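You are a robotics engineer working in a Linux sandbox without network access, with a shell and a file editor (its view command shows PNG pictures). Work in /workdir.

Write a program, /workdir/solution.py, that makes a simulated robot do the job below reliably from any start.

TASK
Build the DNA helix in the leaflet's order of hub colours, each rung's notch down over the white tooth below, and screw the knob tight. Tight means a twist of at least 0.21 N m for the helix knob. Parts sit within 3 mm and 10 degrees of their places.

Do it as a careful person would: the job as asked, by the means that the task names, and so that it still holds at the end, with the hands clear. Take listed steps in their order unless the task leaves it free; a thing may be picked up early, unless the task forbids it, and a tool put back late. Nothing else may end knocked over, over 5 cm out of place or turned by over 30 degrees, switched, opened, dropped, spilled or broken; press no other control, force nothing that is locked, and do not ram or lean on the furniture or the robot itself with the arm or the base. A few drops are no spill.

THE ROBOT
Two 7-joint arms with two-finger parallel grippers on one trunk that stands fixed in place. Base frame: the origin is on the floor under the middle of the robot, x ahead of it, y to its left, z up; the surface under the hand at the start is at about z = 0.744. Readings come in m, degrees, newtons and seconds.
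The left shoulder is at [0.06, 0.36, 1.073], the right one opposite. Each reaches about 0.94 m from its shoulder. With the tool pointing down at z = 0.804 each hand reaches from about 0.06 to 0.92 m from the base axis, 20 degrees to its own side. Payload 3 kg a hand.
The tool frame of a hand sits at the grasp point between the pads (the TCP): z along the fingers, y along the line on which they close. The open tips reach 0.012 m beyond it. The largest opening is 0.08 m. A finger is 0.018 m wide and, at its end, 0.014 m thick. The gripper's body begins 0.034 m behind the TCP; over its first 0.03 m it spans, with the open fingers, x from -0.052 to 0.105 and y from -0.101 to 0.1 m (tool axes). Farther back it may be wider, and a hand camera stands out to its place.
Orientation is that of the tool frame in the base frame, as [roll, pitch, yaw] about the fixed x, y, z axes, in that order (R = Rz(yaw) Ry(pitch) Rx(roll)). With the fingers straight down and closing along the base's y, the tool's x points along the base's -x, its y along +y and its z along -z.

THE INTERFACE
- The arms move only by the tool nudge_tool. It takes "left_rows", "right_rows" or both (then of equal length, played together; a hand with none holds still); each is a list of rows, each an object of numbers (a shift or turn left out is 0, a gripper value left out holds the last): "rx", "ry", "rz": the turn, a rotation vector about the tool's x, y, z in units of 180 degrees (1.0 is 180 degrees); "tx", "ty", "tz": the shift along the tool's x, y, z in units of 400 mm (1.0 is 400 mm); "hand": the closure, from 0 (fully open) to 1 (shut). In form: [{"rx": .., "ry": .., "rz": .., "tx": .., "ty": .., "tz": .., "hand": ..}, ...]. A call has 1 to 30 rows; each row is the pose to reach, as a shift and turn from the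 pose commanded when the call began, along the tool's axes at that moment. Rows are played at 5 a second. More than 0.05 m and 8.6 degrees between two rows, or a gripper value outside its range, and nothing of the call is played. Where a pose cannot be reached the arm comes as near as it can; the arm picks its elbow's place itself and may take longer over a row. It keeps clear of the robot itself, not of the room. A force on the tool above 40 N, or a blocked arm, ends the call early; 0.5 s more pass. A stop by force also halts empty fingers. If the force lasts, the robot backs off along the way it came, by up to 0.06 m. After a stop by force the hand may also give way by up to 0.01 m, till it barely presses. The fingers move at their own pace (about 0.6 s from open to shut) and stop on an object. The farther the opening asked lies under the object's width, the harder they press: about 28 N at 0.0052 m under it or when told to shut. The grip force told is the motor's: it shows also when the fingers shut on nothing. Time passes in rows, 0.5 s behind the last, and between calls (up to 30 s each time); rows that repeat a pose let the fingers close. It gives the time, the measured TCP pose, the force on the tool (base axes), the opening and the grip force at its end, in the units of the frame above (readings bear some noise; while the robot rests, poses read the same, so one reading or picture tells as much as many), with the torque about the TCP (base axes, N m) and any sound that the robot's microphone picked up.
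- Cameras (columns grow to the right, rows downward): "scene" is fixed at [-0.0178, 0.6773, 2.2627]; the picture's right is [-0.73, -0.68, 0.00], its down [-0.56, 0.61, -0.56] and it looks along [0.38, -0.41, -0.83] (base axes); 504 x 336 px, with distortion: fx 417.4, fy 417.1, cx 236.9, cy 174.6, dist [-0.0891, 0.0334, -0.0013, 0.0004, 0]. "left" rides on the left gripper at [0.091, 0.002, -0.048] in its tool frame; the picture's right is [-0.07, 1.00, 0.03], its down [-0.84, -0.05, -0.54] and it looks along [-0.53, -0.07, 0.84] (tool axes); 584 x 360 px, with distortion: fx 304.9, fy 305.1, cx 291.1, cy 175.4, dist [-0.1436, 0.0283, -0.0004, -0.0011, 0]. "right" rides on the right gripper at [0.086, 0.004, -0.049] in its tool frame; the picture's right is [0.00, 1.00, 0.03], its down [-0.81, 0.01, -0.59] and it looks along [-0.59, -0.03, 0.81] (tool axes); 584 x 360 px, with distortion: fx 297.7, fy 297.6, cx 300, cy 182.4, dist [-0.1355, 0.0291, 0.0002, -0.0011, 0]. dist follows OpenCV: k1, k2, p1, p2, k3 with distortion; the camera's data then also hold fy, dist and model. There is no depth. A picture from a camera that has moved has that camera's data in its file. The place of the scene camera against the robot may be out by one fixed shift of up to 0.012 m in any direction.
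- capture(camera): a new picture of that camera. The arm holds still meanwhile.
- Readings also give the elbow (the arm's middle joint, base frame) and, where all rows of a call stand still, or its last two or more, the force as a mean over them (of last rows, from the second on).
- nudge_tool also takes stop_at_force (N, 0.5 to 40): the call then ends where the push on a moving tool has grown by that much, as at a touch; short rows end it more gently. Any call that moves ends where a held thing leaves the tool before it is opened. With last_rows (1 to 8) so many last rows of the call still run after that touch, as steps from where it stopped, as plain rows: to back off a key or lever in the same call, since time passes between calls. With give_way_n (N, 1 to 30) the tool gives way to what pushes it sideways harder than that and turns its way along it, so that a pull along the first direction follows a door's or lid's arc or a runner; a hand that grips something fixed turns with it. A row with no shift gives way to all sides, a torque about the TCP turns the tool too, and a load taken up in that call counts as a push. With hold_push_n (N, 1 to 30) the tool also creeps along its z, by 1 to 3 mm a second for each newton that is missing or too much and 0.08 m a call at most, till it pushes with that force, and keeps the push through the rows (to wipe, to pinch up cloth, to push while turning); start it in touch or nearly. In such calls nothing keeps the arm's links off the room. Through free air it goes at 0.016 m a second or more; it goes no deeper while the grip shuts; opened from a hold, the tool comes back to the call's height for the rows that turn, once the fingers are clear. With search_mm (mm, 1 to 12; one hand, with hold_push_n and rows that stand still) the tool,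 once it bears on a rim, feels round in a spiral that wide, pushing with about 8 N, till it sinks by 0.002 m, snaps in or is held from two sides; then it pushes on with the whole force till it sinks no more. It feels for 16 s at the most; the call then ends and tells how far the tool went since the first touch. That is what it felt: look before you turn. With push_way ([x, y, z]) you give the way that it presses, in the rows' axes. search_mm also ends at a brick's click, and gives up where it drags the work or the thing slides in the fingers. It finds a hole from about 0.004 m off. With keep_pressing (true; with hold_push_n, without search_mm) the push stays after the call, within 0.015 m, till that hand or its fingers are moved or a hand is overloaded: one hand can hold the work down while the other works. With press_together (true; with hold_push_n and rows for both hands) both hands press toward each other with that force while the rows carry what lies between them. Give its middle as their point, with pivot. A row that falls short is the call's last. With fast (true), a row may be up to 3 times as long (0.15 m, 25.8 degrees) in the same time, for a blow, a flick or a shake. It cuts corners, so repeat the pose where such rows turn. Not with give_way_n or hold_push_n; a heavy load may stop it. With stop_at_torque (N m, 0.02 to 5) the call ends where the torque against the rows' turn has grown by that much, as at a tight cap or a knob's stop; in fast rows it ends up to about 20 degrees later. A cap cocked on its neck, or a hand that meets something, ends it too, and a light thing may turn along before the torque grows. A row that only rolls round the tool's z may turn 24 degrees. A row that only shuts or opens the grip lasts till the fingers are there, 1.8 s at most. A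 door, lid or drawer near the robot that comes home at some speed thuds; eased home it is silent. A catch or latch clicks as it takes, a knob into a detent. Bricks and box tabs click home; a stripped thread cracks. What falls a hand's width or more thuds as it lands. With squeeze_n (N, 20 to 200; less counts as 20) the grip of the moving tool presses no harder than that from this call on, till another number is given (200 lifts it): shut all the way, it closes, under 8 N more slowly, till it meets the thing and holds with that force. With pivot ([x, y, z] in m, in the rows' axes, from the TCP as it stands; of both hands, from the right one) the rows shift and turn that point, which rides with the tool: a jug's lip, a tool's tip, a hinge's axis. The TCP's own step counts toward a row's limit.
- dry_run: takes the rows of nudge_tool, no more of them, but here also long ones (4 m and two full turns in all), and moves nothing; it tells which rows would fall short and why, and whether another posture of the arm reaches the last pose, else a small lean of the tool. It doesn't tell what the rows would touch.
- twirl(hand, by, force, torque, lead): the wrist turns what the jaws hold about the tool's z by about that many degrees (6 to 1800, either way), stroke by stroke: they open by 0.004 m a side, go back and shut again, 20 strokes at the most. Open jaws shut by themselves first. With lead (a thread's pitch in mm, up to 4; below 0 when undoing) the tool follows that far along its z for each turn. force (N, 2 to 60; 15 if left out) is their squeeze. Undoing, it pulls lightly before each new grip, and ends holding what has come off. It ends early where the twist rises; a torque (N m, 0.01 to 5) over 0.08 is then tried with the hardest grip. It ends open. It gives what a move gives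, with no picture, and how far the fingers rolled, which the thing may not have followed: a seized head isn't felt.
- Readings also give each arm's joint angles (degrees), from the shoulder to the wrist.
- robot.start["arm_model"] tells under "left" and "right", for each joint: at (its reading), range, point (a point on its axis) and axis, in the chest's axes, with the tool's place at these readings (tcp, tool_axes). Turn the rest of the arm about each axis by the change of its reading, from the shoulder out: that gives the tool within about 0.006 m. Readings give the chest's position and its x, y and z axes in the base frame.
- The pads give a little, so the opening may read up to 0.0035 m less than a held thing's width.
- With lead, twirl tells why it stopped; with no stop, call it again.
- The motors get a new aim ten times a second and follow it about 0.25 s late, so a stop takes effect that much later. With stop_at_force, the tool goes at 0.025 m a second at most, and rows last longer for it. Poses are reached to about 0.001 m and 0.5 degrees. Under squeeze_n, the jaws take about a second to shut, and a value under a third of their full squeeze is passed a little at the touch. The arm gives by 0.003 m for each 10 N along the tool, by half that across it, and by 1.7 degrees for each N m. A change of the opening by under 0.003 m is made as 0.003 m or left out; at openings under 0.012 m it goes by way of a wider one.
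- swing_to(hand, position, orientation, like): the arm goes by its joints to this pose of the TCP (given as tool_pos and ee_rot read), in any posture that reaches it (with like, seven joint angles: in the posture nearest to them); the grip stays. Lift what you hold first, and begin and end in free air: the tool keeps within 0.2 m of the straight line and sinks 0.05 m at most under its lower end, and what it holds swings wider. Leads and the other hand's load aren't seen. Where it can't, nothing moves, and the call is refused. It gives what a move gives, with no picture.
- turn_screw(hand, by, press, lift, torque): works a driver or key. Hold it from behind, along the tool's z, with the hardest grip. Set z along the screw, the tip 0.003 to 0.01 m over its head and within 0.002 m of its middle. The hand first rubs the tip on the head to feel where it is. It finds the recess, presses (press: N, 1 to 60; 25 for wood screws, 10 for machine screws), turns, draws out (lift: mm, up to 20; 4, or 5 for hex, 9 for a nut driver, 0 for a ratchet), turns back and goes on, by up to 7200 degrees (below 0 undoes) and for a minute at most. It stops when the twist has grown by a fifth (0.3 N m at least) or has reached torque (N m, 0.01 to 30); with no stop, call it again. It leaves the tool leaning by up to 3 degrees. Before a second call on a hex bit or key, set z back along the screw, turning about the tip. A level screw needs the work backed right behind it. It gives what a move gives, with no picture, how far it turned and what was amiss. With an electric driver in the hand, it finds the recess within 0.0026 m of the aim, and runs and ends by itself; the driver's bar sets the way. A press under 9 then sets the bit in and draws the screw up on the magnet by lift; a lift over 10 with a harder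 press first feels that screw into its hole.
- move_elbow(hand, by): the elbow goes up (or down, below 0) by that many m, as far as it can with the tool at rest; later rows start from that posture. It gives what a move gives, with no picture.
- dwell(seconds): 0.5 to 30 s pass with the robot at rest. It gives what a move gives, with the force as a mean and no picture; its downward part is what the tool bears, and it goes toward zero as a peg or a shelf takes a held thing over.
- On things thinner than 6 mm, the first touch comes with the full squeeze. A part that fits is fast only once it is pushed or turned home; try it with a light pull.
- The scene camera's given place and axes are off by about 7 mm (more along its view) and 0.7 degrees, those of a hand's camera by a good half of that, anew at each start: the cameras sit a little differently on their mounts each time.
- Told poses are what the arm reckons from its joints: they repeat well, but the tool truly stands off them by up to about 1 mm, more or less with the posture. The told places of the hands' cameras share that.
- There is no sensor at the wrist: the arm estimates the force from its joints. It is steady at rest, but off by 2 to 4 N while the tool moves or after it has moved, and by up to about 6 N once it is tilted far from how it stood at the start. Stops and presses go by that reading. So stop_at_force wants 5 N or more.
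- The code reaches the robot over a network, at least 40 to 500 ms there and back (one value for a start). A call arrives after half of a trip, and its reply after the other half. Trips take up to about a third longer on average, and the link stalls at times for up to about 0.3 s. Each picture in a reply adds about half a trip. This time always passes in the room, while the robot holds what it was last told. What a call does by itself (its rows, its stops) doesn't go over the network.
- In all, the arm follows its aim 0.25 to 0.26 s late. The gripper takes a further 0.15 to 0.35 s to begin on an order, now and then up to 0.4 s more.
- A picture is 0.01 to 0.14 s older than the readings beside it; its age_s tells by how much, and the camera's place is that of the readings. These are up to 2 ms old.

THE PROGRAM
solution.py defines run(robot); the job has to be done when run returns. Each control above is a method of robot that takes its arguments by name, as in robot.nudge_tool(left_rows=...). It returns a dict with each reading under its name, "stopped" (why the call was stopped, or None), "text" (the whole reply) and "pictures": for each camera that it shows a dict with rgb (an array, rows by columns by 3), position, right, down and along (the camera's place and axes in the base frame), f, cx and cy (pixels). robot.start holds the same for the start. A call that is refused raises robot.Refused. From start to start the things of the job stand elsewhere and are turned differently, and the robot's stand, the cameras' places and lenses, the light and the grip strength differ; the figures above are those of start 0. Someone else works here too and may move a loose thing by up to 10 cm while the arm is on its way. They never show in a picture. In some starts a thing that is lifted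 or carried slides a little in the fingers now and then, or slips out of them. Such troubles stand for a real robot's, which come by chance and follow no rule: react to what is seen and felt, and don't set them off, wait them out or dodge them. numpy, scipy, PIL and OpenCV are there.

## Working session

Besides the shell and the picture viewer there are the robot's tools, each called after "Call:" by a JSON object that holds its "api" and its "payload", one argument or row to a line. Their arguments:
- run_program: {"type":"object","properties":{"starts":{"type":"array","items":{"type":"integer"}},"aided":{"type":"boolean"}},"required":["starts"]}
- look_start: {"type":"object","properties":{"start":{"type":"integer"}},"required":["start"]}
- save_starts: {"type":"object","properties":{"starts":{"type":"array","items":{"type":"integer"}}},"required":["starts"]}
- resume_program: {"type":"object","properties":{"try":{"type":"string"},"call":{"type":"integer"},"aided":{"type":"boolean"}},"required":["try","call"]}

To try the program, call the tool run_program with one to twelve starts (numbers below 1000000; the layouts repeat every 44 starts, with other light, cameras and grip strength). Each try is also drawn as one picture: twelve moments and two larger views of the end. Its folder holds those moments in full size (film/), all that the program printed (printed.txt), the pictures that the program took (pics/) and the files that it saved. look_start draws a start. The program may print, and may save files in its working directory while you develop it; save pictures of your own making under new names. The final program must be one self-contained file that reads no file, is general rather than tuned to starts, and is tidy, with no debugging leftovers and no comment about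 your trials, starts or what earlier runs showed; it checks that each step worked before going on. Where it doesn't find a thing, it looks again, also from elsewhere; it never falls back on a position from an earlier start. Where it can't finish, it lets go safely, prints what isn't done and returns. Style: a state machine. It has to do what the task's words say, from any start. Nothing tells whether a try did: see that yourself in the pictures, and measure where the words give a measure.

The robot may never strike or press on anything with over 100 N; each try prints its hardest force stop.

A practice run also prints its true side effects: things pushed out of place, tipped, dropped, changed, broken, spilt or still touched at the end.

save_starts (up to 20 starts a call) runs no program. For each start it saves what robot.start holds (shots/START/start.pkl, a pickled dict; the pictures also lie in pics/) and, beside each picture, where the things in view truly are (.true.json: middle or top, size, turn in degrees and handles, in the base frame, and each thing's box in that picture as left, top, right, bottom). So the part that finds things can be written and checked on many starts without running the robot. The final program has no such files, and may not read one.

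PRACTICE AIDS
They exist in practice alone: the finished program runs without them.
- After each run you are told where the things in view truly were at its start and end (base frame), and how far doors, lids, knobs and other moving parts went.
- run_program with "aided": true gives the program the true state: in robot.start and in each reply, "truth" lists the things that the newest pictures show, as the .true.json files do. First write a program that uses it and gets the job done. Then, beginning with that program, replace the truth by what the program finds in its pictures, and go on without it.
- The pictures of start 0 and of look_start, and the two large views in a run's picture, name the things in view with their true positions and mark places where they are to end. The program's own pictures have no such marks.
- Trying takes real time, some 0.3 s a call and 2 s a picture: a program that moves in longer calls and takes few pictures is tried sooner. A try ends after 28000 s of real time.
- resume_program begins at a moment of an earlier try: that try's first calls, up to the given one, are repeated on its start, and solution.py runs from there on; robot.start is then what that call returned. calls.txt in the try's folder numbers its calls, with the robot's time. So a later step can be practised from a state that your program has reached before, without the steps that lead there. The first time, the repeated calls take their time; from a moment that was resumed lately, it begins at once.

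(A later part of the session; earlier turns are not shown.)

```bash
cd /workdir && cat src/p3_motion.py
```

```text
# ---------------------------------------------------------------------------- the room
class Trouble(Exception):
    """A step did not work."""


class Stuck(Trouble):
    """An arm touches nothing, but its joints do not get it to its aim."""


def cloud(xs, ys, zs, pad):
    return [(*point, pad) for point in product(xs, ys, zs)]


@lru_cache
def hand_cloud(opening):
    """Points of the hand in the tool's frame, each with the room that it wants around it.
    Only the first TIP_POINTS may come near the floor."""
    def fingers(xs, depths, zs, pad):
        return cloud(xs, np.outer((-1, 1), opening / 2 + np.array(depths)).ravel(), zs, pad)

    return np.array(
        fingers(np.linspace(-0.009, 0.009, 5), np.linspace(0, 0.014, 4), (0.012, 0.006, 0), 0.001)
        + fingers((-0.009, 0, 0.009), (0, 0.009, 0.018), (-0.008, -0.016), 0.002)
        + fingers((-0.01, 0.01), (0, 0.013, 0.026), (-0.028,), 0.004)
        + cloud((-0.022, 0, 0.022), np.linspace(-0.09, 0.09, 11), (-0.044, -0.07, -0.1), 0.012)
        + cloud((-0.046,), (-0.01, 0, 0.01), (-0.05, -0.075), 0.008)
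        + cloud((0.079,), (-0.016, -0.005, 0.005, 0.016), (-0.034,), 0.004)
        + cloud((0.092,), (-0.016, -0.005, 0.005, 0.016), (-0.047,), 0.004)
        + cloud((0.105,), (-0.016, -0.005, 0.005, 0.016), (-0.06,), 0.004)
        + [(0.075, 0, -0.07, 0.018), (0.05, 0, -0.09, 0.018),
           (0, 0, -0.14, 0.06), (0, 0, -0.21, 0.075)])


TIP_POINTS = 120
RUNG_CLOUD = np.array(cloud(np.linspace(-0.05, 0.05, 7), (-0.011, 0.011), (0.008,), 0.008))
KNOB_CLOUD = np.array([(0.0, 0.0, 0.012, 0.016)])
Solid = namedtuple("Solid", "frame half rounding")


def cloud_of(thing):
    return RUNG_CLOUD if thing.colour else KNOB_CLOUD


def post(foot, radius, height):
    return Solid(placed(foot), (radius, radius, height), radius)


def rung_solids(rung):
    frame, top = rung.frame, HUB_HEIGHT + TOOTH_HEIGHT
    shapes = [(0.0, (HUB_RADIUS, HUB_RADIUS, top / 2), HUB_RADIUS), (0.0, (CAP_ORBIT, 0.006, 0.006), 0.0),
              *((side * CAP_ORBIT, (0.005, CAP_HALF, HUB_HEIGHT / 2), 0.003) for side in (-1, 1))]
    return [Solid(frame @ placed((x, 0.0, half[2])), half, rounding) for x, half, rounding in shapes]


def tray_solids(tray):
    long, wide = TRAY_HALF
    walls = [((side * (long - TRAY_WALL / 2), 0.0, 0.0), (TRAY_WALL / 2, wide, TRAY_RIM))
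             for side in (-1, 1)]
    walls += [((0.0, side * (wide - TRAY_WALL / 2), 0.0), (long, TRAY_WALL / 2, TRAY_RIM))
              for side in (-1, 1)]
    return [Solid(tray.frame @ placed(middle), half, 0.0) for middle, half in walls]


class Obstacles:
    """Boxes with rounded upright edges, over a floor."""

    def __init__(self, solids, floor):
        self.floor = floor
        self.axes = np.array([solid.frame.R for solid in solids])
        self.middles = np.array([solid.frame.p for solid in solids])
        self.halves = np.array([solid.half for solid in solids])
        self.roundings = np.array([solid.rounding for solid in solids])

    def distance(self, points):
        """From each point to the nearest box, up to 0.12."""
        middle = points.mean(axis=0)
        spans = np.linalg.norm(self.halves, axis=1) + np.linalg.norm(points - middle, axis=1).max()
        near = np.linalg.norm(self.middles - middle, axis=1) < spans + 0.12
        rounding = self.roundings[near, None]
        out = np.abs((points - self.middles[near, None]) @ self.axes[near]) - self.halves[near, None]
        x, y, z = out[..., 0] + rounding, out[..., 1] + rounding, out[..., 2]
        level = np.hypot(np.maximum(x, 0), np.maximum(y, 0)) - rounding
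        return np.hypot(np.maximum(level, 0), np.maximum(z, 0)).min(axis=0, initial=0.12)

    def around(self, thing):
        """The distances from the points of a lying thing to the nearest box."""
        return self.distance(thing.frame(cloud_of(thing)[:, :3]))

    def clearance(self, arm, pose, opening, load=None):
        """The room that the arm and its load (a cloud in the tool's frame) have to spare."""
        hand, forearm = hand_cloud(round(opening, 3)), arm.forearm(pose)
        spots = hand if load is None else np.vstack([hand, load])
        points = pose.frame(spots[:, :3])
        return min(np.min(self.distance(points) - spots[:, 3]),
                   np.min(self.distance(forearm[:, :3]) - forearm[:, 3]),
                   np.min((points[:, 2] - self.floor - spots[:, 3])[TIP_POINTS:len(hand)]))


@dataclass
class Room:
    """What is known of the table and the things on it. The stack holds the rungs that are set;
    rod_taken says that one more part is, or may be, on the rod."""
    table: float = 0.744
    stand: Thing = None
    sheet: Frame = None
    knob: Thing = None
    trays: list = field(default_factory=list)
    rungs: list = field(default_factory=list)
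    stack: list = field(default_factory=list)
    rod_taken: bool = False

    def patch(self):
        """The middle and the half sizes of the part of the table that the arms can reach."""
        return np.array([0.65, -0.08, self.table]), 0.33, 0.66

    def ground(self, p):
        """The point of the table or of a tray's floor under p."""
        inside = any(np.all(np.abs(tray.frame.inverse()(p)[:2]) < TRAY_HALF) for tray in self.trays)
        return np.array([p[0], p[1], self.table + TRAY_FLOOR * inside])

    def seat(self, level):
        """The point on the rod's axis where the rung of this level rests."""
        return self.stand.p + UP * (COLLAR_TOP + HUB_HEIGHT * level)

    def stack_top(self):
        return COLLAR_TOP + HUB_HEIGHT * len(self.stack) + 0.025 * self.rod_taken

    def stack_parts(self):
        return [drum(RUNG_HALF, COLLAR_TOP, self.stack_top())] if self.stack else []

    def is_free(self, p, margin):
        """Whether p lies off the stand and this far from the middle lines of the known rungs."""
        spines = [rung.frame(np.linspace((-0.04, 0, 0), (0.04, 0, 0), 9)) for rung in self.rungs]
        return (gap(p, self.stand.p) > BASE_RADIUS
                and all(gap(p, point) > margin for spine in spines for point in spine))

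    def near_kit(self, p):
        return gap(p, self.stand.p) < 0.36 or any(gap(p, tray.p) < 0.28 for tray in self.trays)

    def add(self, thing):
        if thing.colour:
            self.rungs.append(thing)
        else:
            self.knob = thing

    def remove(self, thing):
        if thing.colour:
            self.rungs.remove(min(self.rungs, key=lambda rung: gap(rung.p, thing.p)))
        else:
            self.knob = None

    def screens(self):
        """What stands up from the table and may hide, or be mistaken for, a loose thing."""
        parts = []
        if self.sheet:
            sheet = block((0.0,), np.linspace(-0.5, 0.5, 9) * SHEET_WIDTH, np.linspace(-0.28, 0.01, 7))
            parts += moved([sheet], self.sheet @ placed(np.zeros(3), 0.0, SHEET_LEAN))
        return parts + moved(self.stack_parts(), self.stand.frame)

    def obstacles(self, without=None):
        """All that the hands must keep off, but for one thing. Of the stand, the base and the
        bare rod always count."""
        if self.stand is None:
            everything = Solid(placed((0.8, 0.0, self.table)), (0.4, 1.0, 0.28), 0.0)
            return Obstacles([everything], self.table)
        # Until the leaflet is found, all the room behind the stand counts as taken.
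        sheet = self.sheet or placed(self.stand.p + (0.2, 0.0, HEADER_HEIGHT))
        width = SHEET_WIDTH / 2 + 0.015 if self.sheet else 0.6
        slope = sheet @ placed(np.zeros(3), 0.0, SHEET_LEAN) @ placed((0.094, 0.0, -0.175))
        solids = [Solid(slope, (0.1, width, 0.2), 0.0),
                  Solid(sheet @ placed((0.33, 0.0, 0.0)), (0.3, 1.5, 1.5), 0.0),
                  post(self.stand.p, BASE_RADIUS + 0.002, 0.017)]
        if without is self.stand:
            solids.append(post(self.stand.p, ROD_RADIUS, ROD_TOP))
        else:
            solids += [post(self.stand.p, HUB_RADIUS, COLLAR_TOP + TOOTH_HEIGHT),
                       post(self.stand.p, 0.012, ROD_TOP + 0.003)]
        if without is not self.stand and (self.stack or self.rod_taken):
            solids.append(post(self.stand.p, RUNG_HALF + 0.003, self.stack_top()))
        if self.knob not in (None, without):
            solids.append(post(self.knob.p, KNOB_RADIUS + 0.001, KNOB_HEIGHT))
        solids += [solid for rung in self.rungs if rung is not without
                   for solid in rung_solids(rung)]
        solids += [solid for tray in self.trays for solid in tray_solids(tray)]
        return Obstacles(solids, self.table + 0.002)


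# ---------------------------------------------------------------------------- grips
@dataclass(frozen=True, eq=False)
class Grip:
    """A way to hold a thing: the TCP's pose in the thing's frame, how wide the fingers come
    down, what the opening reads once they hold, and how much it is disliked."""
    local: Pose
    opening: float
    width: float
    cost: float = 0.0

    def on(self, thing):
        """The hand's pose. Its fingers always close along a level line."""
        tilt = self.local.tilt + heading(self.local.yaw) @ (-thing.lean, thing.roll, 0.0)
        return Pose(thing.frame(self.local.p), thing.yaw + self.local.yaw, tilt)

    def load(self, thing):
        """The held thing's cloud in the tool's frame."""
        spots = cloud_of(thing)
        return np.column_stack([self.local.frame.inverse()(spots[:, :3]), spots[:, 3]])


def pinch(spot, yaw, tilt, tips=0.0013):
    """The pose that has the fingers' lowest corners this high and their ends around the spot."""
    sine, cosine = np.sin(np.radians(tilt)), np.cos(np.radians(tilt))
    height = tips + 0.012 * cosine + 0.009 * abs(sine)
    return Pose(spot - heading(yaw) * 0.0095 * sine + UP * height, yaw, tilt)


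# The rod passes the hand only if it holds a bar and leans well away from the hub.
THREADING_GRIPS = [Grip(pinch(-0.0312 * heading(yaw), yaw, 27.0), 0.026, 0.0114)
                   for yaw in (0.0, 180.0)]
SCREWING_GRIP = Grip(pinch(np.zeros(3), 0.0, 0.0, 0.0065), 0.05, 0.031)
TILTS = (0.0, 8.0, 14.0, 20.0, 27.0, -15.0, -27.0)
RIGHTING_TILTS = (-25.0, 20.0, -35.0, 10.0, -15.0, 0.0, 27.0, -45.0, -53.0, 36.0, -62.0)


@lru_cache
def carrying_grips(is_rung):
    """Grips that will do to bring a thing to a better place, the best liked first."""
    grips = []
    if not is_rung:
        for tilt, tips, opening in product((*TILTS, 35.0, -38.0), (0.0055, 0.0142), (0.05, 0.041)):
            cost = abs(tilt) / 30 + (opening < 0.05) / 2 + (tips > 0.01) * (1 + abs(tilt) / 10)
            grips.append(Grip(pinch(np.zeros(3), 0.0, tilt, tips), opening, 0.031, cost))
        return sorted(grips, key=lambda grip: grip.cost)
    for side, yaw, tilt in product((-1, 1), (0.0, 180.0), TILTS):
        lean = abs(tilt) / 60
        for opening, aside, cost in ((0.028, 0, 0.0), (0.021, 0, 0.3), (0.018, 0, 0.7),
                                     (0.018, 0.001, 0.9), (0.018, -0.001, 0.9)):
            spot = np.array([side * 0.0312, aside, 0.0])
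            grips.append(Grip(pinch(spot, yaw, tilt), opening, 0.0114, cost + lean))
        grips += [Grip(pinch(np.zeros(3), yaw + side * skew, tilt), 0.042, 0.031, 2.0 + lean)
                  for skew in (12.0, 28.0)]
        for end, (opening, cost) in product((1, -1), ((0.024, 1.0), (0.018, 1.4))):
            # A cap rises towards its anticlockwise end, which is the easier one to hold.
            spot = side * np.array([CAP_ORBIT - 0.0005, end * 0.018, 0.0])
            grips.append(Grip(pinch(spot, yaw + 90.0, tilt), opening, 0.008,
                              cost + lean + (end < 0) * (1.2 + 6 * lean)))
    return sorted(grips, key=lambda grip: grip.cost)


def righting_grips(thing, tilt):
    """Yields grips, with the hand at this tilt, that close along the axis about which the thing
    has fallen over: on the two sides of the knob's head, or on an upper end of a rung's cap."""
    frame = thing.frame
    if not thing.colour:
        spot = thing.p + UP * (0.0165 if thing.lean == 180 else 0.021)
        yield Grip(Pose(frame.inverse()(spot), 0.0, tilt + thing.lean), 0.045, 0.031)
        return
    ends = sorted(product((-1, 1), repeat=2), key=lambda end: -np.prod(end) * frame.R[2, 2])
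    for (side, end), way in product(ends, (-1, 1)):
        along = Pose(thing.p, thing.yaw + 90.0 * way, tilt).frame.R[:, 2]
        _, outward, across = along @ frame.R
        if outward * end < 0.1:
            tips = frame((side * (CAP_ORBIT - 0.001), end * (0.0075 + 0.009 * abs(across)),
                          HUB_HEIGHT / 2 + side * end * 0.003 + 0.006 * across))
            tips[2] = max(tips[2], thing.p[2] + 0.0013 + 0.009 * np.hypot(*along[:2]))
            local = Pose(frame.inverse()(tips - along * 0.012), 90.0 * way, tilt - thing.roll * way)
            yield Grip(local, 0.024, 0.008)


def touches(thing):
    """Ways to set the shut fingers on the thing's top, the most upright first."""
    spots = [(0.0, KNOB_HEIGHT)]
    if thing.colour:
        spots = [(0.0, HUB_HEIGHT), (0.0312, BAR_HIGH), (-0.0312, BAR_HIGH)]
    return [Grip(pinch(np.array([x, 0.0, 0.0]) + heading(yaw) * 0.00017 * tilt, yaw, tilt, top), 0.0, 0.0)
            for (x, top), tilt, yaw in product(spots, (0.0, 15.0, 27.0, 35.0, -35.0, 42.0, -50.0),
                                               np.arange(0.0, 360.0, 15.0))]


# ---------------------------------------------------------------------------- the arms
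OPEN = 0.08
UPPER_ARM, LOWER_ARM = 0.327, 0.393
EASY_BEND, LEAST_BEND, MOST_TWIST = 8.0, -20.0, 138.0
HAND_BALLS = np.array([(0, -0.06, -0.07, 0.055), (0, 0, -0.07, 0.06), (0, 0.06, -0.07, 0.055),
                       (0, -0.035, -0.01, 0.035), (0, 0.035, -0.01, 0.035),
                       (0.085, 0, -0.055, 0.035), (0, 0, -0.14, 0.06), (0, 0, -0.22, 0.07)])
# How far from the wrist towards the elbow, how far to the left, and the radius.
FOREARM_BALLS = np.array([(0.0, 0.0, 0.075), (0.0, 0.08, 0.075), (0.06, 0.085, 0.065),
                          (0.12, 0.07, 0.065), (0.18, 0.03, 0.075), (0.25, 0.0, 0.08),
                          (0.32, 0.0, 0.08), (0.39, 0.0, 0.08)])


class Arm:
    """One arm with its hand and camera. The readings are shared with the other arm."""

    def __init__(self, robot, readings, side):
        self.robot, self.readings, self.side = robot, readings, side
        self.sign = 1 if side == "left" else -1
        self.shoulder = np.array([0.06, 0.36 * self.sign, readings["chest position"][2]])
        self.aim = Pose(np.zeros(3), 0.0)
        self.resume()
        self.opening = OPEN
        self.held = self.grip = None
        picture = robot.capture(camera=side)["pictures"][side]
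        self.mount = self.tool().inverse() @ told_frame(picture)
        self.cast = np.ones(3)
        self.fix = placed(np.zeros(3))

    def reading(self, name):
        return np.array(self.readings[f"{self.side}_{name}"], float)

    def call(self, control, **arguments):
        """Runs a control, keeps its readings, and tells why it stopped, if it did."""
        try:
            reply = getattr(self.robot, control)(**arguments)
        except self.robot.Refused as refusal:
            raise Trouble(f"the {self.side} arm refused {control}: {refusal}") from refusal
        self.readings.update(reply)
        return reply["stopped"]

    def tool(self):
        return placed(self.reading("tool_pos"), *self.reading("ee_rot")[::-1])

    def resume(self):
        """Takes the measured pose as the commanded one."""
        self.aim = Pose.of(self.tool(), self.aim.yaw)

    def miss(self, pose):
        """How far the tool is off this pose, a degree counting as 1.5 mm."""
        error = pose.frame.inverse() @ self.tool()
        return max(np.linalg.norm(error.p),
                   0.0015 * np.degrees(Rotation.from_matrix(error.R).magnitude()))

    # ---- reach
    def wrist(self, pose):
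        along = pose.frame.R[:, 2]
        flange = pose.p - 0.207 * along
        inward = self.shoulder - flange
        return flange + 0.088 * unit(inward - along * (inward @ along))

    def twist(self, pose):
        """How far the last joint is from the middle of its travel."""
        return pose.yaw - bearing(pose.p - self.shoulder) + 45.0 * self.sign

    def limb(self, pose):
        """The wrist's place and the direction from there to the elbow, with the elbow up."""
        wrist = self.wrist(pose)
        way = unit(wrist - self.shoulder)
        stretch = min(np.linalg.norm(wrist - self.shoulder), 0.719)
        along = (stretch ** 2 + UPPER_ARM ** 2 - LOWER_ARM ** 2) / (2 * stretch)
        rise = np.sqrt(max(UPPER_ARM ** 2 - along ** 2, 0.0))
        return wrist, unit(self.shoulder + way * along + unit(UP - way * way[2]) * rise - wrist)

    def bend(self, pose):
        """How far the wrist is bent inwards. Where it passes straight, it may flip over, and
        then winds up against its stops."""
        wrist, back = self.limb(pose)
        plane = np.array([-UP, unit((wrist - self.shoulder) * (1, 1, 0))])
        return bearing(plane @ -back) - bearing(plane @ pose.frame.R[:, 2]) - 12.0

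    def spare_reach(self, pose):
        """How far the arm is from its limits: stretched out, folded up, or the wrist bent back
        or twisted to its stop. A degree counts as 4 mm."""
        stretch = np.linalg.norm(self.wrist(pose) - self.shoulder)
        return min(0.717 - stretch, stretch - 0.25, 0.004 * (self.bend(pose) - LEAST_BEND),
                   0.004 * (MOST_TWIST - abs(self.twist(pose))))

    def reaches(self, pose, spare, bend=EASY_BEND):
        return self.bend(pose) >= bend and self.spare_reach(pose) >= spare

    def unwound(self, pose):
        """The same pose with its yaw counted so that the last joint can follow."""
        twist = self.twist(pose)
        return replace(pose, yaw=pose.yaw + wrap(twist) - twist)

    def forearm(self, pose):
        """Balls (x, y, z, radius) that cover the wrist and the forearm, with the elbow up."""
        wrist, back = self.limb(pose)
        left = unit(np.cross(pose.frame.R[:, 2], back))
        return np.column_stack([wrist + FOREARM_BALLS[:, :2] @ (back, left), FOREARM_BALLS[:, 2]])

    def bulk(self, pose):
        hand = np.column_stack([pose.frame(HAND_BALLS[:, :3]), HAND_BALLS[:, 3]])
        return np.vstack([hand, self.forearm(pose)])

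    def apart(self, pose, other, other_pose=None):
        """The gap between this arm at that pose and the other arm."""
        mine, theirs = self.bulk(pose)[:, None], other.bulk(other_pose or other.aim)
        spans = np.linalg.norm(mine[..., :3] - theirs[:, :3], axis=2)
        return np.min(spans - mine[..., 3] - theirs[:, 3])

    # ---- moving
    def play(self, poses, closure=None, **options):
        """Plays poses as rows, and tells why the robot stopped, if it did."""
        for first in range(0, len(poses), 30):
            rows = []
            for pose in poses[first:first + 30]:
                step = self.aim.frame.inverse() @ pose.frame
                turn = Rotation.from_matrix(step.R).as_rotvec() / np.pi
                rows.append(dict(zip(("tx", "ty", "tz", "rx", "ry", "rz"),
                                     map(float, (*step.p / 0.4, *turn)))))
                if closure is not None:
                    rows[-1]["hand"] = closure
            stopped = self.call("nudge_tool", **{f"{self.side}_rows": rows}, **options)
            self.aim = poses[first + len(rows) - 1]
            if stopped:
                self.resume()
                return stopped
        return None

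    def move(self, *goals, step=0.04, within=0.004):
        """Goes through free air by way of these poses, and makes sure that it arrives."""
        for _ in range(3):
            poses = [self.aim]
            for goal in goals:
                poses += poses[-1].towards(goal, step, 7.5)
            stopped = self.play(poses[1:] + poses[-1:])
            if stopped:
                raise Trouble(f"the {self.side} arm was stopped: {stopped}")
            if self.miss(goals[-1]) > within:
                self.play([self.aim] * 2)
            if self.miss(goals[-1]) <= within:
                return
            self.raise_elbow()
            self.resume()
            goals = goals[-1:]
        if self.miss(goals[-1]) > within + 0.002:
            raise Stuck(f"the {self.side} arm does not get to {goals[-1].p.round(3)}")

    def raise_elbow(self):
        """Left to itself, the elbow wanders aside move by move, till a joint meets its stop."""
        if abs(self.reading("joint angles")[2]) > 28.0:
            self.call("move_elbow", hand=self.side, by=0.3)

    def wound_up(self):
        return np.abs(self.reading("joint angles")[[2, 4]]).max() > 60.0

    def swing(self, goal):
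        """Goes to the goal by the joints, into a plain posture. This needs room all round."""
        turn = -self.sign * bearing(goal.p - self.shoulder)
        angles = Rotation.from_matrix(goal.frame.R).as_euler("xyz", degrees=True)
        self.call("swing_to", hand=self.side, position=goal.p.tolist(),
                  orientation=angles.tolist(), like=[turn, -30.0, 0.0, 150.0, 0.0, 60.0, turn])
        self.aim = goal
        self.resume()

    def feel_to(self, goal, step=0.003, force=8.0):
        """Creeps to the goal. False if something is in the way. The force reading wanders, so
        a stop counts only if the hand gets no farther when it tries again."""
        for _ in range(6):
            before = self.aim.p
            if not self.play(self.aim.towards(goal, step, 1.5) + [goal], stop_at_force=force):
                return True
            if np.linalg.norm(self.aim.p - before) < 0.002:
                break
            step = min(step, 0.001)
        return False

    def spread(self, opening):
        """Sets the fingers to this opening; 0 grips. Returns what the opening then reads."""
        self.opening = opening
        self.play([self.aim], closure=1.0 - opening / OPEN)
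        self.play([self.aim], closure=1.0 - opening / OPEN)
        return float(self.reading("opening"))

    def holds(self):
        return self.held is not None and abs(self.reading("opening") - self.grip.width) < 0.0035

    def held_frame(self):
        return self.tool() @ self.grip.local.frame.inverse()

    def load(self):
        return None if self.held is None else self.grip.load(self.held)

    # ---- seeing
    def facing(self, target, distance, yaw, tilt):
        """The pose from which the camera has the target a little short of its picture's middle."""
        axes = Pose(np.zeros(3), yaw, tilt).frame.R
        sight = axes @ self.mount.R @ unit(np.array([0.0, -0.05, 1.0]))
        return self.unwound(Pose(target - sight * distance - axes @ self.mount.p, yaw, tilt))

    def fingers(self, margin):
        return moved(finger_parts(float(self.reading("opening")), margin), self.tool())

    def snap(self):
        """A picture, with the fingers' places in it."""
        self.play([self.aim])
        picture = self.robot.capture(camera=self.side)["pictures"][self.side]
        return picture, self.fingers(0.006)

    def develop(self, shot, screens=()):
        picture, fingers = shot
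        return View(picture, told_frame(picture) @ self.fix, self.cast, [*fingers, *screens])

    def view(self, screens=()):
        return self.develop(self.snap(), screens)
```

```bash
cd /workdir && sed -n 1,480p src/p4_job.py
```

```text
# ---------------------------------------------------------------------------- moving about
ABOVE = 0.05
MARGINS = (0.0013, 0.0003, -0.001)


class Crew:
    """The two arms in the room: routes, viewpoints, picking up and putting down."""

    def __init__(self, robot):
        readings = dict(robot.start)
        self.arms = [Arm(robot, readings, side) for side in ("left", "right")]
        self.room = Room()
        self.missed_at, self.lost_at = [], None

    def other(self, arm):
        return self.arms[arm is self.arms[0]]

    def nearest_first(self, p):
        return sorted(self.arms, key=lambda arm: gap(arm.shoulder, p))

    def forward(self):
        """The bearing from the table's front edge to its back."""
        return bearing(self.room.sheet.R[:, 0]) if self.room.sheet else 0.0

    def bare_spots(self):
        """Places on the table in front of the leaflet and the stand, the best first."""
        stand = self.room.stand.p
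        sheet = self.room.sheet or placed(stand + (0.32, 0.0, HEADER_HEIGHT))
        spots = sheet(level_grid(np.array([-0.41, 0.0, -HEADER_HEIGHT]), 0.12, 0.28, 0.04))
        spots = [spot for spot in map(self.room.ground, spots.reshape(-1, 3))
                 if spot[2] == self.room.table]
        obstacles = self.room.obstacles()

        def merit(spot):
            room = obstacles.distance(np.array([spot, spot + UP * 0.01])).min()
            nearest, farthest = sorted(gap(spot, arm.shoulder) for arm in self.arms)
            return (4 * min(room, 0.1) - gap(spot, stand)
                    - 3 * max(farthest - 0.68, 0.0) - max(0.5 - nearest, 0.0))

        return sorted(spots, key=merit, reverse=True)

    def route(self, arm, goal):
        """The cheapest free way to the goal by way of a few raised poses; None if there is none.
        With a load, height costs more. The wrist may pass straight only on an upright stretch."""
        obstacles, start, load = self.room.obstacles(), arm.aim, arm.load()
        ends = min(obstacles.clearance(arm, pose, arm.opening, load) for pose in (start, goal))
        wanted = min(0.015, ends - 0.001)
        apart = min(0.04, arm.apart(start, self.other(arm)) - 0.002)
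        spare = min(0.0, arm.spare_reach(start)) - 0.004
        front = self.room.stand.p - heading(self.forward()) * 0.22 if self.room.stand else goal.p
        vias = [start, goal, Pose(front, (start.yaw + goal.yaw) / 2, (start.tilt + goal.tilt) / 2)]
        vias += [pose.shifted(unit(arm.shoulder - pose.p) * 0.12) for pose in (start, goal)]
        nodes = [goal] + [via.at_height(self.room.table + height) for via in vias
                          for height in (0.07, 0.14, 0.25, 0.33)]

        def passable(pose):
            over_end = min(gap(pose.p, start.p), gap(pose.p, goal.p)) < 1e-6
            return (arm.reaches(pose, spare, -np.inf if over_end else EASY_BEND - 2.0)
                    and arm.apart(pose, self.other(arm)) >= apart
                    and obstacles.clearance(arm, pose, arm.opening, load) >= wanted)

        queue, done, serial = [(0.0, 0, 0.0, [start])], set(), count(1)
        while queue:
            _, _, cost, path = heappop(queue)
            here = path[-1]
            if here in done or len(path) > 1 and not all(map(passable, path[-2].towards(here, 0.015, 7))):
                continue
            if here is goal:
                return path[1:]
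            done.add(here)
            for node in nodes:
                height = (here.p[2] + node.p[2]) / 2 - self.room.table
                more = cost + 0.02 + np.linalg.norm(node.p - here.p) * (1 + 10 * height * arm.holds())
                heappush(queue, (more + np.linalg.norm(goal.p - node.p), next(serial), more,
                                 path + [node]))
        return None

    def follow_route(self, arm, goal, within):
        other = self.other(arm)
        path = self.route(arm, goal)
        if path is None and other.held is None and other.miss(self.parking(other)) > 0.02:
            back = self.route(other, self.parking(other))
            if back:
                other.move(*back, within=0.01)
                path = self.route(arm, goal)
        if path is None:
            raise Trouble(f"no free way for the {arm.side} hand")
        arm.move(*path, step=0.04 if arm.held is None else 0.025, within=within)

    def travel(self, arm, goal, within=0.004):
        other = self.other(arm)
        if other.held is None and arm.held is None and arm.apart(goal, other) < 0.08:
            self.park(other)
        try:
            self.follow_route(arm, goal, within)
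        except Stuck:
            self.untangle(arm)
            self.follow_route(arm, goal, within)
        arm.raise_elbow()

    def parking(self, arm):
        return Pose(np.array([0.38, 0.45 * arm.sign, self.room.table + 0.33]), 0.0)

    def park(self, arm):
        if arm.miss(self.parking(arm)) > 0.02:
            self.travel(arm, self.parking(arm), within=0.01)
        if arm.wound_up():
            self.untangle(arm)

    def untangle(self, arm):
        """Lifts the stiff arm from the shoulder till it is over everything, and swings it home."""
        parking, out = self.parking(arm), arm.aim.p - arm.shoulder
        lift = max(parking.p[2] - arm.aim.p[2], 0.0)
        swing = Rotation.from_rotvec(unit(np.cross(out, UP)) * 1.5 * lift / np.linalg.norm(out))
        high = Frame(swing.as_matrix() @ arm.aim.frame.R, arm.aim.p + UP * lift)
        self.follow_route(arm, Pose.of(high, arm.aim.yaw), within=0.06)
        arm.swing(parking)

    def vantages(self, arm, target, stances):
        """Yields those of the stances (distance, yaw, tilt) that the arm can take, as poses
        from which nothing stands before the target."""
        obstacles = self.room.obstacles()
        for distance, yaw, tilt in stances:
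            pose = arm.facing(target, distance, yaw, tilt)
            eye = pose.frame(arm.mount.p)
            sight = np.linspace(eye, target + unit(eye - target) * 0.09, 25)
            if (arm.reaches(pose, 0.01) and abs(eye[1] - self.room.stand.p[1]) < 0.52
                    and obstacles.clearance(arm, pose, OPEN) > 0.02
                    and obstacles.distance(sight).min() > 0.004):
                yield pose

    def look(self, arm, target, distances, turn=0.0, tilts=(0.0, 12.0, 25.0)):
        """Takes the camera to a good place, looking about this far round from straight out
        of the shoulder, and returns its shot; None if there is no such place."""
        yaw = bearing(target - arm.shoulder) + turn
        stances = [(distance, yaw + more, tilt) for more in (0, -20, 20) for distance in distances
                   for tilt in tilts]
        pose = next(self.vantages(arm, target, stances), None)
        if pose is None:
            return None
        self.travel(arm, pose)
        self.open_hand(arm)
        return arm.snap()

    def open_hand(self, arm):
        if arm.opening != OPEN:
            arm.spread(OPEN)

    def can_grip(self, arm, grip, thing, obstacles, margin=MARGINS[0]):
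        """Whether the hand can come straight down to this grip, and go up again."""
        pose = arm.unwound(grip.on(thing))
        tips = pose.p[2] - np.abs(pose.frame.R[2]) @ (0.009, 0.0, 0.012)
        return (tips > self.room.table and arm.reaches(pose, 0.002)
                and all(obstacles.clearance(arm, pose.shifted(UP * rise), grip.opening) > margin
                        for rise in (0.0, 0.012, 0.025, ABOVE)))

    def still_there(self, arm, thing):
        """A last look before the grip. It cannot judge a rung that lies askew, nor a thing that
        it has missed before and that was then found in the same place."""
        if thing.roll or any(gap(thing.p, place) < 0.003 for place in self.missed_at):
            return True
        fit = fit_thing([arm.view()], parts_of(thing), placed(thing.p, thing.yaw),
                        flat_spread(0.003, 3.0))
        if fit.seen > 40 and (fit.support < 0.25 or gap(fit.frame.p, thing.p) > 0.005):
            self.missed_at.append(thing.p)
            return False
        return True

    def pick_up(self, arm, grip, thing):
        """Grips the thing and lifts it. False if it is no longer where it was seen."""
        pose = arm.unwound(grip.on(thing))
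        arm.spread(grip.opening)
        self.travel(arm, pose.shifted(UP * ABOVE), within=0.001)
        if not self.still_there(arm, thing):
            return False
        arm.move(pose.shifted(UP * 0.026), within=0.001)
        if arm.feel_to(pose) or arm.aim.p[2] - pose.p[2] < 0.0025:
            arm.spread(0.0)
            arm.held, arm.grip = thing, grip
        if not arm.holds():
            self.let_go(arm, grip.opening)
            return False
        self.room.remove(thing)
        arm.move(arm.aim.shifted(UP * ABOVE), step=0.012)
        self.check_hold(arm)
        return True

    def check_hold(self, arm):
        if not arm.holds():
            raise Trouble(f"the {arm.side} hand lost its load")

    def let_go(self, arm, opening):
        arm.spread(opening)
        arm.held = arm.grip = None
        arm.move(arm.aim.shifted(UP * ABOVE), step=0.012)

    def can_lay(self, arm, grip, thing, obstacles):
        return (obstacles.around(thing).min() > 0.028
                and arm.reaches(arm.unwound(grip.on(thing)), 0.015)
                and self.can_grip(arm, grip, thing, obstacles))

    def put_down(self, arm, target):
        """Lays the held thing down as the target says."""
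        pose = arm.unwound(arm.grip.on(target))
        self.travel(arm, pose.shifted(UP * ABOVE))
        self.check_hold(arm)
        arm.move(pose.shifted(UP * 0.015), step=0.012)
        arm.feel_to(pose, step=0.0015, force=6.0)
        self.let_go(arm, arm.grip.opening)
        self.room.add(target)

    def layings(self, arm, grip, thing, obstacles, spots=None):
        """Yields ways for the thing to lie on the bare table that suit this grip, the best first."""
        for spot, turn in product(self.bare_spots()[:spots], sorted(range(-125, 126, 25), key=abs)):
            target = replace(thing, p=spot, yaw=bearing(spot - arm.shoulder) + turn - grip.local.yaw)
            if self.can_lay(arm, grip, target, obstacles):
                yield target

    def slide_clear(self, thing):
        """Draws a thing that no grip gets at a little way towards free room and the nearer arm,
        under a light press of the shut fingers."""
        arm, obstacles = self.nearest_first(thing.p)[0], self.room.obstacles(without=thing)

        def at(shift):
            return replace(thing, p=thing.p + shift)

        def merit(shift):
            room = np.minimum(obstacles.around(at(shift)), 0.025)
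            return room.min() + room.mean() - 0.4 * max(gap(at(shift).p, arm.shoulder), 0.78)

        tightest = min(obstacles.around(thing).min(), cloud_of(thing)[0, 3]) - 0.0005
        shifts = [shift for shift in np.vstack([heading(YAWS[::4]) * way for way in (0.012, 0.03)])
                  if all(obstacles.around(at(shift * share)).min() > tightest
                         for share in (0.25, 0.5, 0.75, 1.0))]
        for shift, touch in product(sorted(shifts, key=merit, reverse=True)[:8], touches(thing)):
            if all(self.can_grip(arm, touch, way, obstacles) for way in (thing, at(shift))):
                pose = arm.unwound(touch.on(thing))
                arm.spread(0.0)
                self.travel(arm, pose.shifted(UP * ABOVE))
                arm.move(pose.shifted(UP * 0.012), step=0.012)
                arm.feel_to(pose, step=0.0015, force=6.0)
                arm.play([arm.aim] * 5 + arm.aim.towards(arm.aim.shifted(shift), 0.002, 1.0),
                         hold_push_n=6.0, push_way=(-UP @ pose.frame.R).tolist())
                arm.resume()
                arm.move(arm.aim.shifted(UP * ABOVE), step=0.012)
                return

    def rise(self, arm):
        """Takes the hand straight up till it and its load are clear of everything. A load that
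        has caught on something is let down again and left there."""
        obstacles, start = self.room.obstacles(), arm.aim
        for rise in np.arange(0.0, 0.3, 0.01):
            pose = start.shifted(UP * rise)
            if obstacles.clearance(arm, pose, arm.opening, arm.load()) > 0.012:
                break
        free = arm.feel_to(pose, step=0.005) and arm.reading("wrist_force")[2] > -9.0
        if arm.held and not free:
            arm.feel_to(start)
            self.let_go(arm, arm.grip.opening)

    def empty_hands(self):
        """Gets both hands clear, and lays what they hold on the table."""
        for arm in self.arms:
            arm.resume()
            if arm.held and not arm.holds():
                arm.spread(arm.grip.opening)
                arm.held = arm.grip = None
                self.lost_at = arm.aim.p
            self.rise(arm)
        for arm in self.arms:
            if arm.held:
                self.park(self.other(arm))
                target = next(self.layings(arm, arm.grip, arm.held, self.room.obstacles()), None)
                if target is None:
                    raise Trouble("there is no free place on the table")
                self.put_down(arm, target)


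# ---------------------------------------------------------------------------- the job
HOVER = 0.008
PROUD = 0.0017
TRUST = 0.7
AIM_SHORT = 0.0005
TIGHT, SURELY_TIGHT = 0.21, 0.3
PATIENCE = 60
SEARCH = sorted(product(range(-4, 5), range(-2, 3)), key=lambda xy: xy[0] ** 2 + 3 * xy[1] ** 2)
CALIBRATION_STANCES = ((0.28, -70, -20.0), (0.28, -35, 15.0), (0.2, 0, -25.0), (0.26, 0, 22.0),
                       (0.2, 10, 0.0), (0.24, 45, -15.0), (0.2, 85, 5.0), (0.24, 120, -10.0))
Plan = namedtuple("Plan", "cost arm grip thing target")


class State(Enum):
    SURVEY = auto()
    CALIBRATE = auto()
    READ = auto()
    MEASURE_STAND = auto()
    FETCH = auto()
    ALIGN = auto()
    THREAD = auto()
    CHECK_RUNG = auto()
    RESEAT = auto()
    RUN_DOWN = auto()
    TIGHTEN = auto()
    CHECK_KNOB = auto()
    RECOVER = auto()
    GIVE_UP = auto()
    DONE = auto()


class Job(Crew):
    """One method for each state; each returns the next state."""

    def __init__(self, robot):
        super().__init__(robot)
        self.calibrated = self.stand_measured = self.stand_yaw_known = False
        self.led_home = self.wary = False
        self.order = self.placer = self.goal = self.entry = self.misfit = self.came_from = None
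        self.survey_shots, self.looked_in_vain, self.twists = [], [], []
        self.knob_gap = 0.0
        self.patience = PATIENCE

    def run(self, state=State.SURVEY):
        """Each step uses up patience, a trouble more of it; each part that is set renews it."""
        while state is not State.DONE:
            self.patience -= 1
            try:
                following = getattr(self, state.name.lower())()
            except (Trouble, ValueError, cv2.error) as trouble:
                print(f"{state.name}: {trouble}")
                self.patience -= 4
                following = State.DONE if state is State.GIVE_UP else State.RECOVER
            self.came_from, state = state, following
            if self.patience <= 0 and state is not State.DONE:
                state = State.GIVE_UP

    # ---- looking round
    def survey(self):
        room, self.survey_shots = self.room, []
        for x, spread, yaw in ((0.6, 0.235, 0.0), (0.52, 0.15, 25.0), (0.66, 0.2, -20.0)):
            for arm in self.arms:
                for step, tilt in ((-0.04, -18.0), (0.04, -3.0)):
                    place = np.array([x + step, arm.sign * spread - 0.065, room.table + 0.375])
                    self.travel(arm, Pose(place, yaw * arm.sign, tilt))
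                    self.open_hand(arm)
                    self.survey_shots.append((arm, arm.snap()))
            if self.take_stock(self.survey_shots):
                break
        if room.stand is None or not room.rungs + room.stack:
            raise Trouble("the kit is not to be seen")
        if not self.calibrated:
            return State.CALIBRATE
        if self.order is None:
            return State.READ
        if not self.stand_measured:
            return State.MEASURE_STAND
        return self.go_on()

    def go_on(self):
        """A part that is not on the table may be on the rod."""
        room = self.room
        if len(room.rungs) + len(room.stack) < RUNG_COUNT:
            return State.CHECK_RUNG
        if len(room.stack) == RUNG_COUNT and not room.knob:
            return State.CHECK_KNOB
        room.rod_taken = False
        return State.FETCH

    def take_stock(self, shots):
        """Finds all things in these shots, and tells whether nothing is missing."""
        room, patch = self.room, self.room.patch()
        for arm in self.arms:
            arm.cast *= colour_cast([arm.develop(shot) for taker, shot in shots if taker is arm],
                                    level_grid(patch[0], 0.25, 0.4, 0.005))
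        stands = find_stands([arm.develop(shot) for arm, shot in shots], patch[0], 0.25, 0.42,
                             room.stack_parts())
        if not stands:
            return False
        if room.stand is None or gap(stands[0], room.stand.p) > 0.005:
            room.stand = Thing(stands[0], room.stand.yaw if room.stand else 0.0)
            self.stand_measured = False
        views = [arm.develop(shot, room.screens()) for arm, shot in shots]
        room.trays = find_trays(views, *patch)
        room.rungs = []
        for rung in self.rungs_in(views, 0.5):
            if room.is_free(rung.p, 0.028):
                room.rungs.append(rung)
        if self.order:
            self.add_fallen_rungs(views)
        knobs = [] if room.rod_taken and len(room.stack) == RUNG_COUNT else self.knobs_in(views)
        room.knob = Thing(min(knobs, key=self.vain_looks)) if knobs else None
        if not self.calibrated:
            return len(room.rungs) >= RUNG_COUNT - 2 and len(room.trays) == 2
        knob = room.knob is not None and not self.vain_looks(room.knob.p)
        parts = len(room.rungs) + len(room.stack) + knob + room.rod_taken
        return parts == RUNG_COUNT + 1 and len(room.trays) == 2

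    def rungs_in(self, views, support):
        """The sightings of rungs in these views, the closest first."""
        sightings = [(np.linalg.norm(rung.p - view.frame.p), rung) for view in views
                     for rung in find_rungs(view, *self.room.patch(), self.room.ground, support)]
        return [rung for _, rung in sorted(sightings, key=lambda sighting: sighting[0])]

    def add_fallen_rungs(self, views):
        """A rung that is still missing may lie askew or on another one, and so fit badly."""
        room = self.room
        missing = Counter(self.order[len(room.stack) + room.rod_taken:])
        missing.subtract(rung.colour for rung in room.rungs)
        for support in (0.45, 0.3, 0.15):
            for rung in self.rungs_in(views, support) if +missing else []:
                if (missing[rung.colour] > 0 and room.near_kit(rung.p) and not self.vain_looks(rung.p)
                        and not any(map(rung.is_like, room.rungs))):
                    room.rungs.append(rung)
                    missing[rung.colour] -= 1

    def knobs_in(self, views):
        """The places near the kit where something like the knob shows, the likeliest first."""
        room = self.room
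        middle, *halves = room.patch()
        return [room.ground(p) for p in find_knobs(views, middle + UP * TRAY_FLOOR / 2, *halves, 0.4)
                if room.is_free(p, 0.025) and room.near_kit(p)]

    def vain_looks(self, place):
        """How often a close look has found nothing there."""
        return sum(gap(place, spot) < 0.02 for spot in self.looked_in_vain)

    def calibrate(self):
        """Feels the table's height, and finds how the cameras sit from views of the rungs."""
        room, shots = self.room, list(self.survey_shots)
        table = self.feel_table(self.nearest_first(room.stand.p)[0])
        for thing in [room.stand, *room.trays, *room.rungs]:
            thing.p[2] += table - room.table
        room.table = table
        for arm in self.arms:
            nearest = sorted(room.rungs, key=lambda rung: gap(rung.p, arm.shoulder))[:3]
            middle = np.mean([rung.p for rung in nearest], axis=0)
            shots += [(arm, self.look(arm, middle, (distance, distance + 0.05, distance + 0.1),
                                      turn * arm.sign, (tilt, tilt / 2)))
                      for distance, turn, tilt in CALIBRATION_STANCES]
        for _ in range(2):
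            views = [(self.arms.index(arm), arm.develop(shot)) for arm, shot in shots if shot]
            fixes = fit_mounts([(camera, view, rung) for camera, view in views
                                for rung in find_rungs(view, *room.patch(), room.ground)])
            if fixes is None:
                raise Trouble("the cameras' views do not agree")
            for arm, fix in zip(self.arms, fixes):
                arm.fix = arm.fix @ fix
        self.calibrated = True
        return State.SURVEY

    def feel_table(self, arm):
        spot = self.bare_spots()[0]
        pose = arm.unwound(Pose(spot + UP * 0.012, bearing(spot - arm.shoulder)))
        arm.spread(0.02)
        self.travel(arm, pose.shifted(UP * 0.04))
        for step in (0.002, 0.0006):
            if arm.feel_to(pose.shifted(-UP * 0.025), step, force=6.0):
                raise Trouble("the table is not to be felt")
            height = arm.tool().p[2] - 0.012
            arm.move(arm.aim.shifted(UP * 0.005))
        arm.move(pose.shifted(UP * 0.06))
        return height

    def read(self):
        room = self.room
        counts = Counter(rung.colour for rung in room.rungs)
        if counts.total() != RUNG_COUNT:
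            raise Trouble(f"{counts.total()} rungs are to be seen")
        target = room.stand.p + (0.3, 0.0, HEADER_HEIGHT)
        votes = Counter()
        for attempt, arm in enumerate(np.repeat(self.nearest_first(target), 5)):
            turn = (0, 8, -8, 16, -16)[attempt % 5] - bearing(target - arm.shoulder)
            nearest = 0.3 + 0.02 * (attempt % 3) if attempt else 0.42
            shot = self.look(arm, target, np.arange(nearest, 0.62, 0.025), turn + self.forward(),
                             (32.0, 26.0, 38.0))
            header = shot and find_header(arm.develop(shot), room.stand.p)
            if not header:
                continue
            target = header((0.0, -0.05, 0.0))
```

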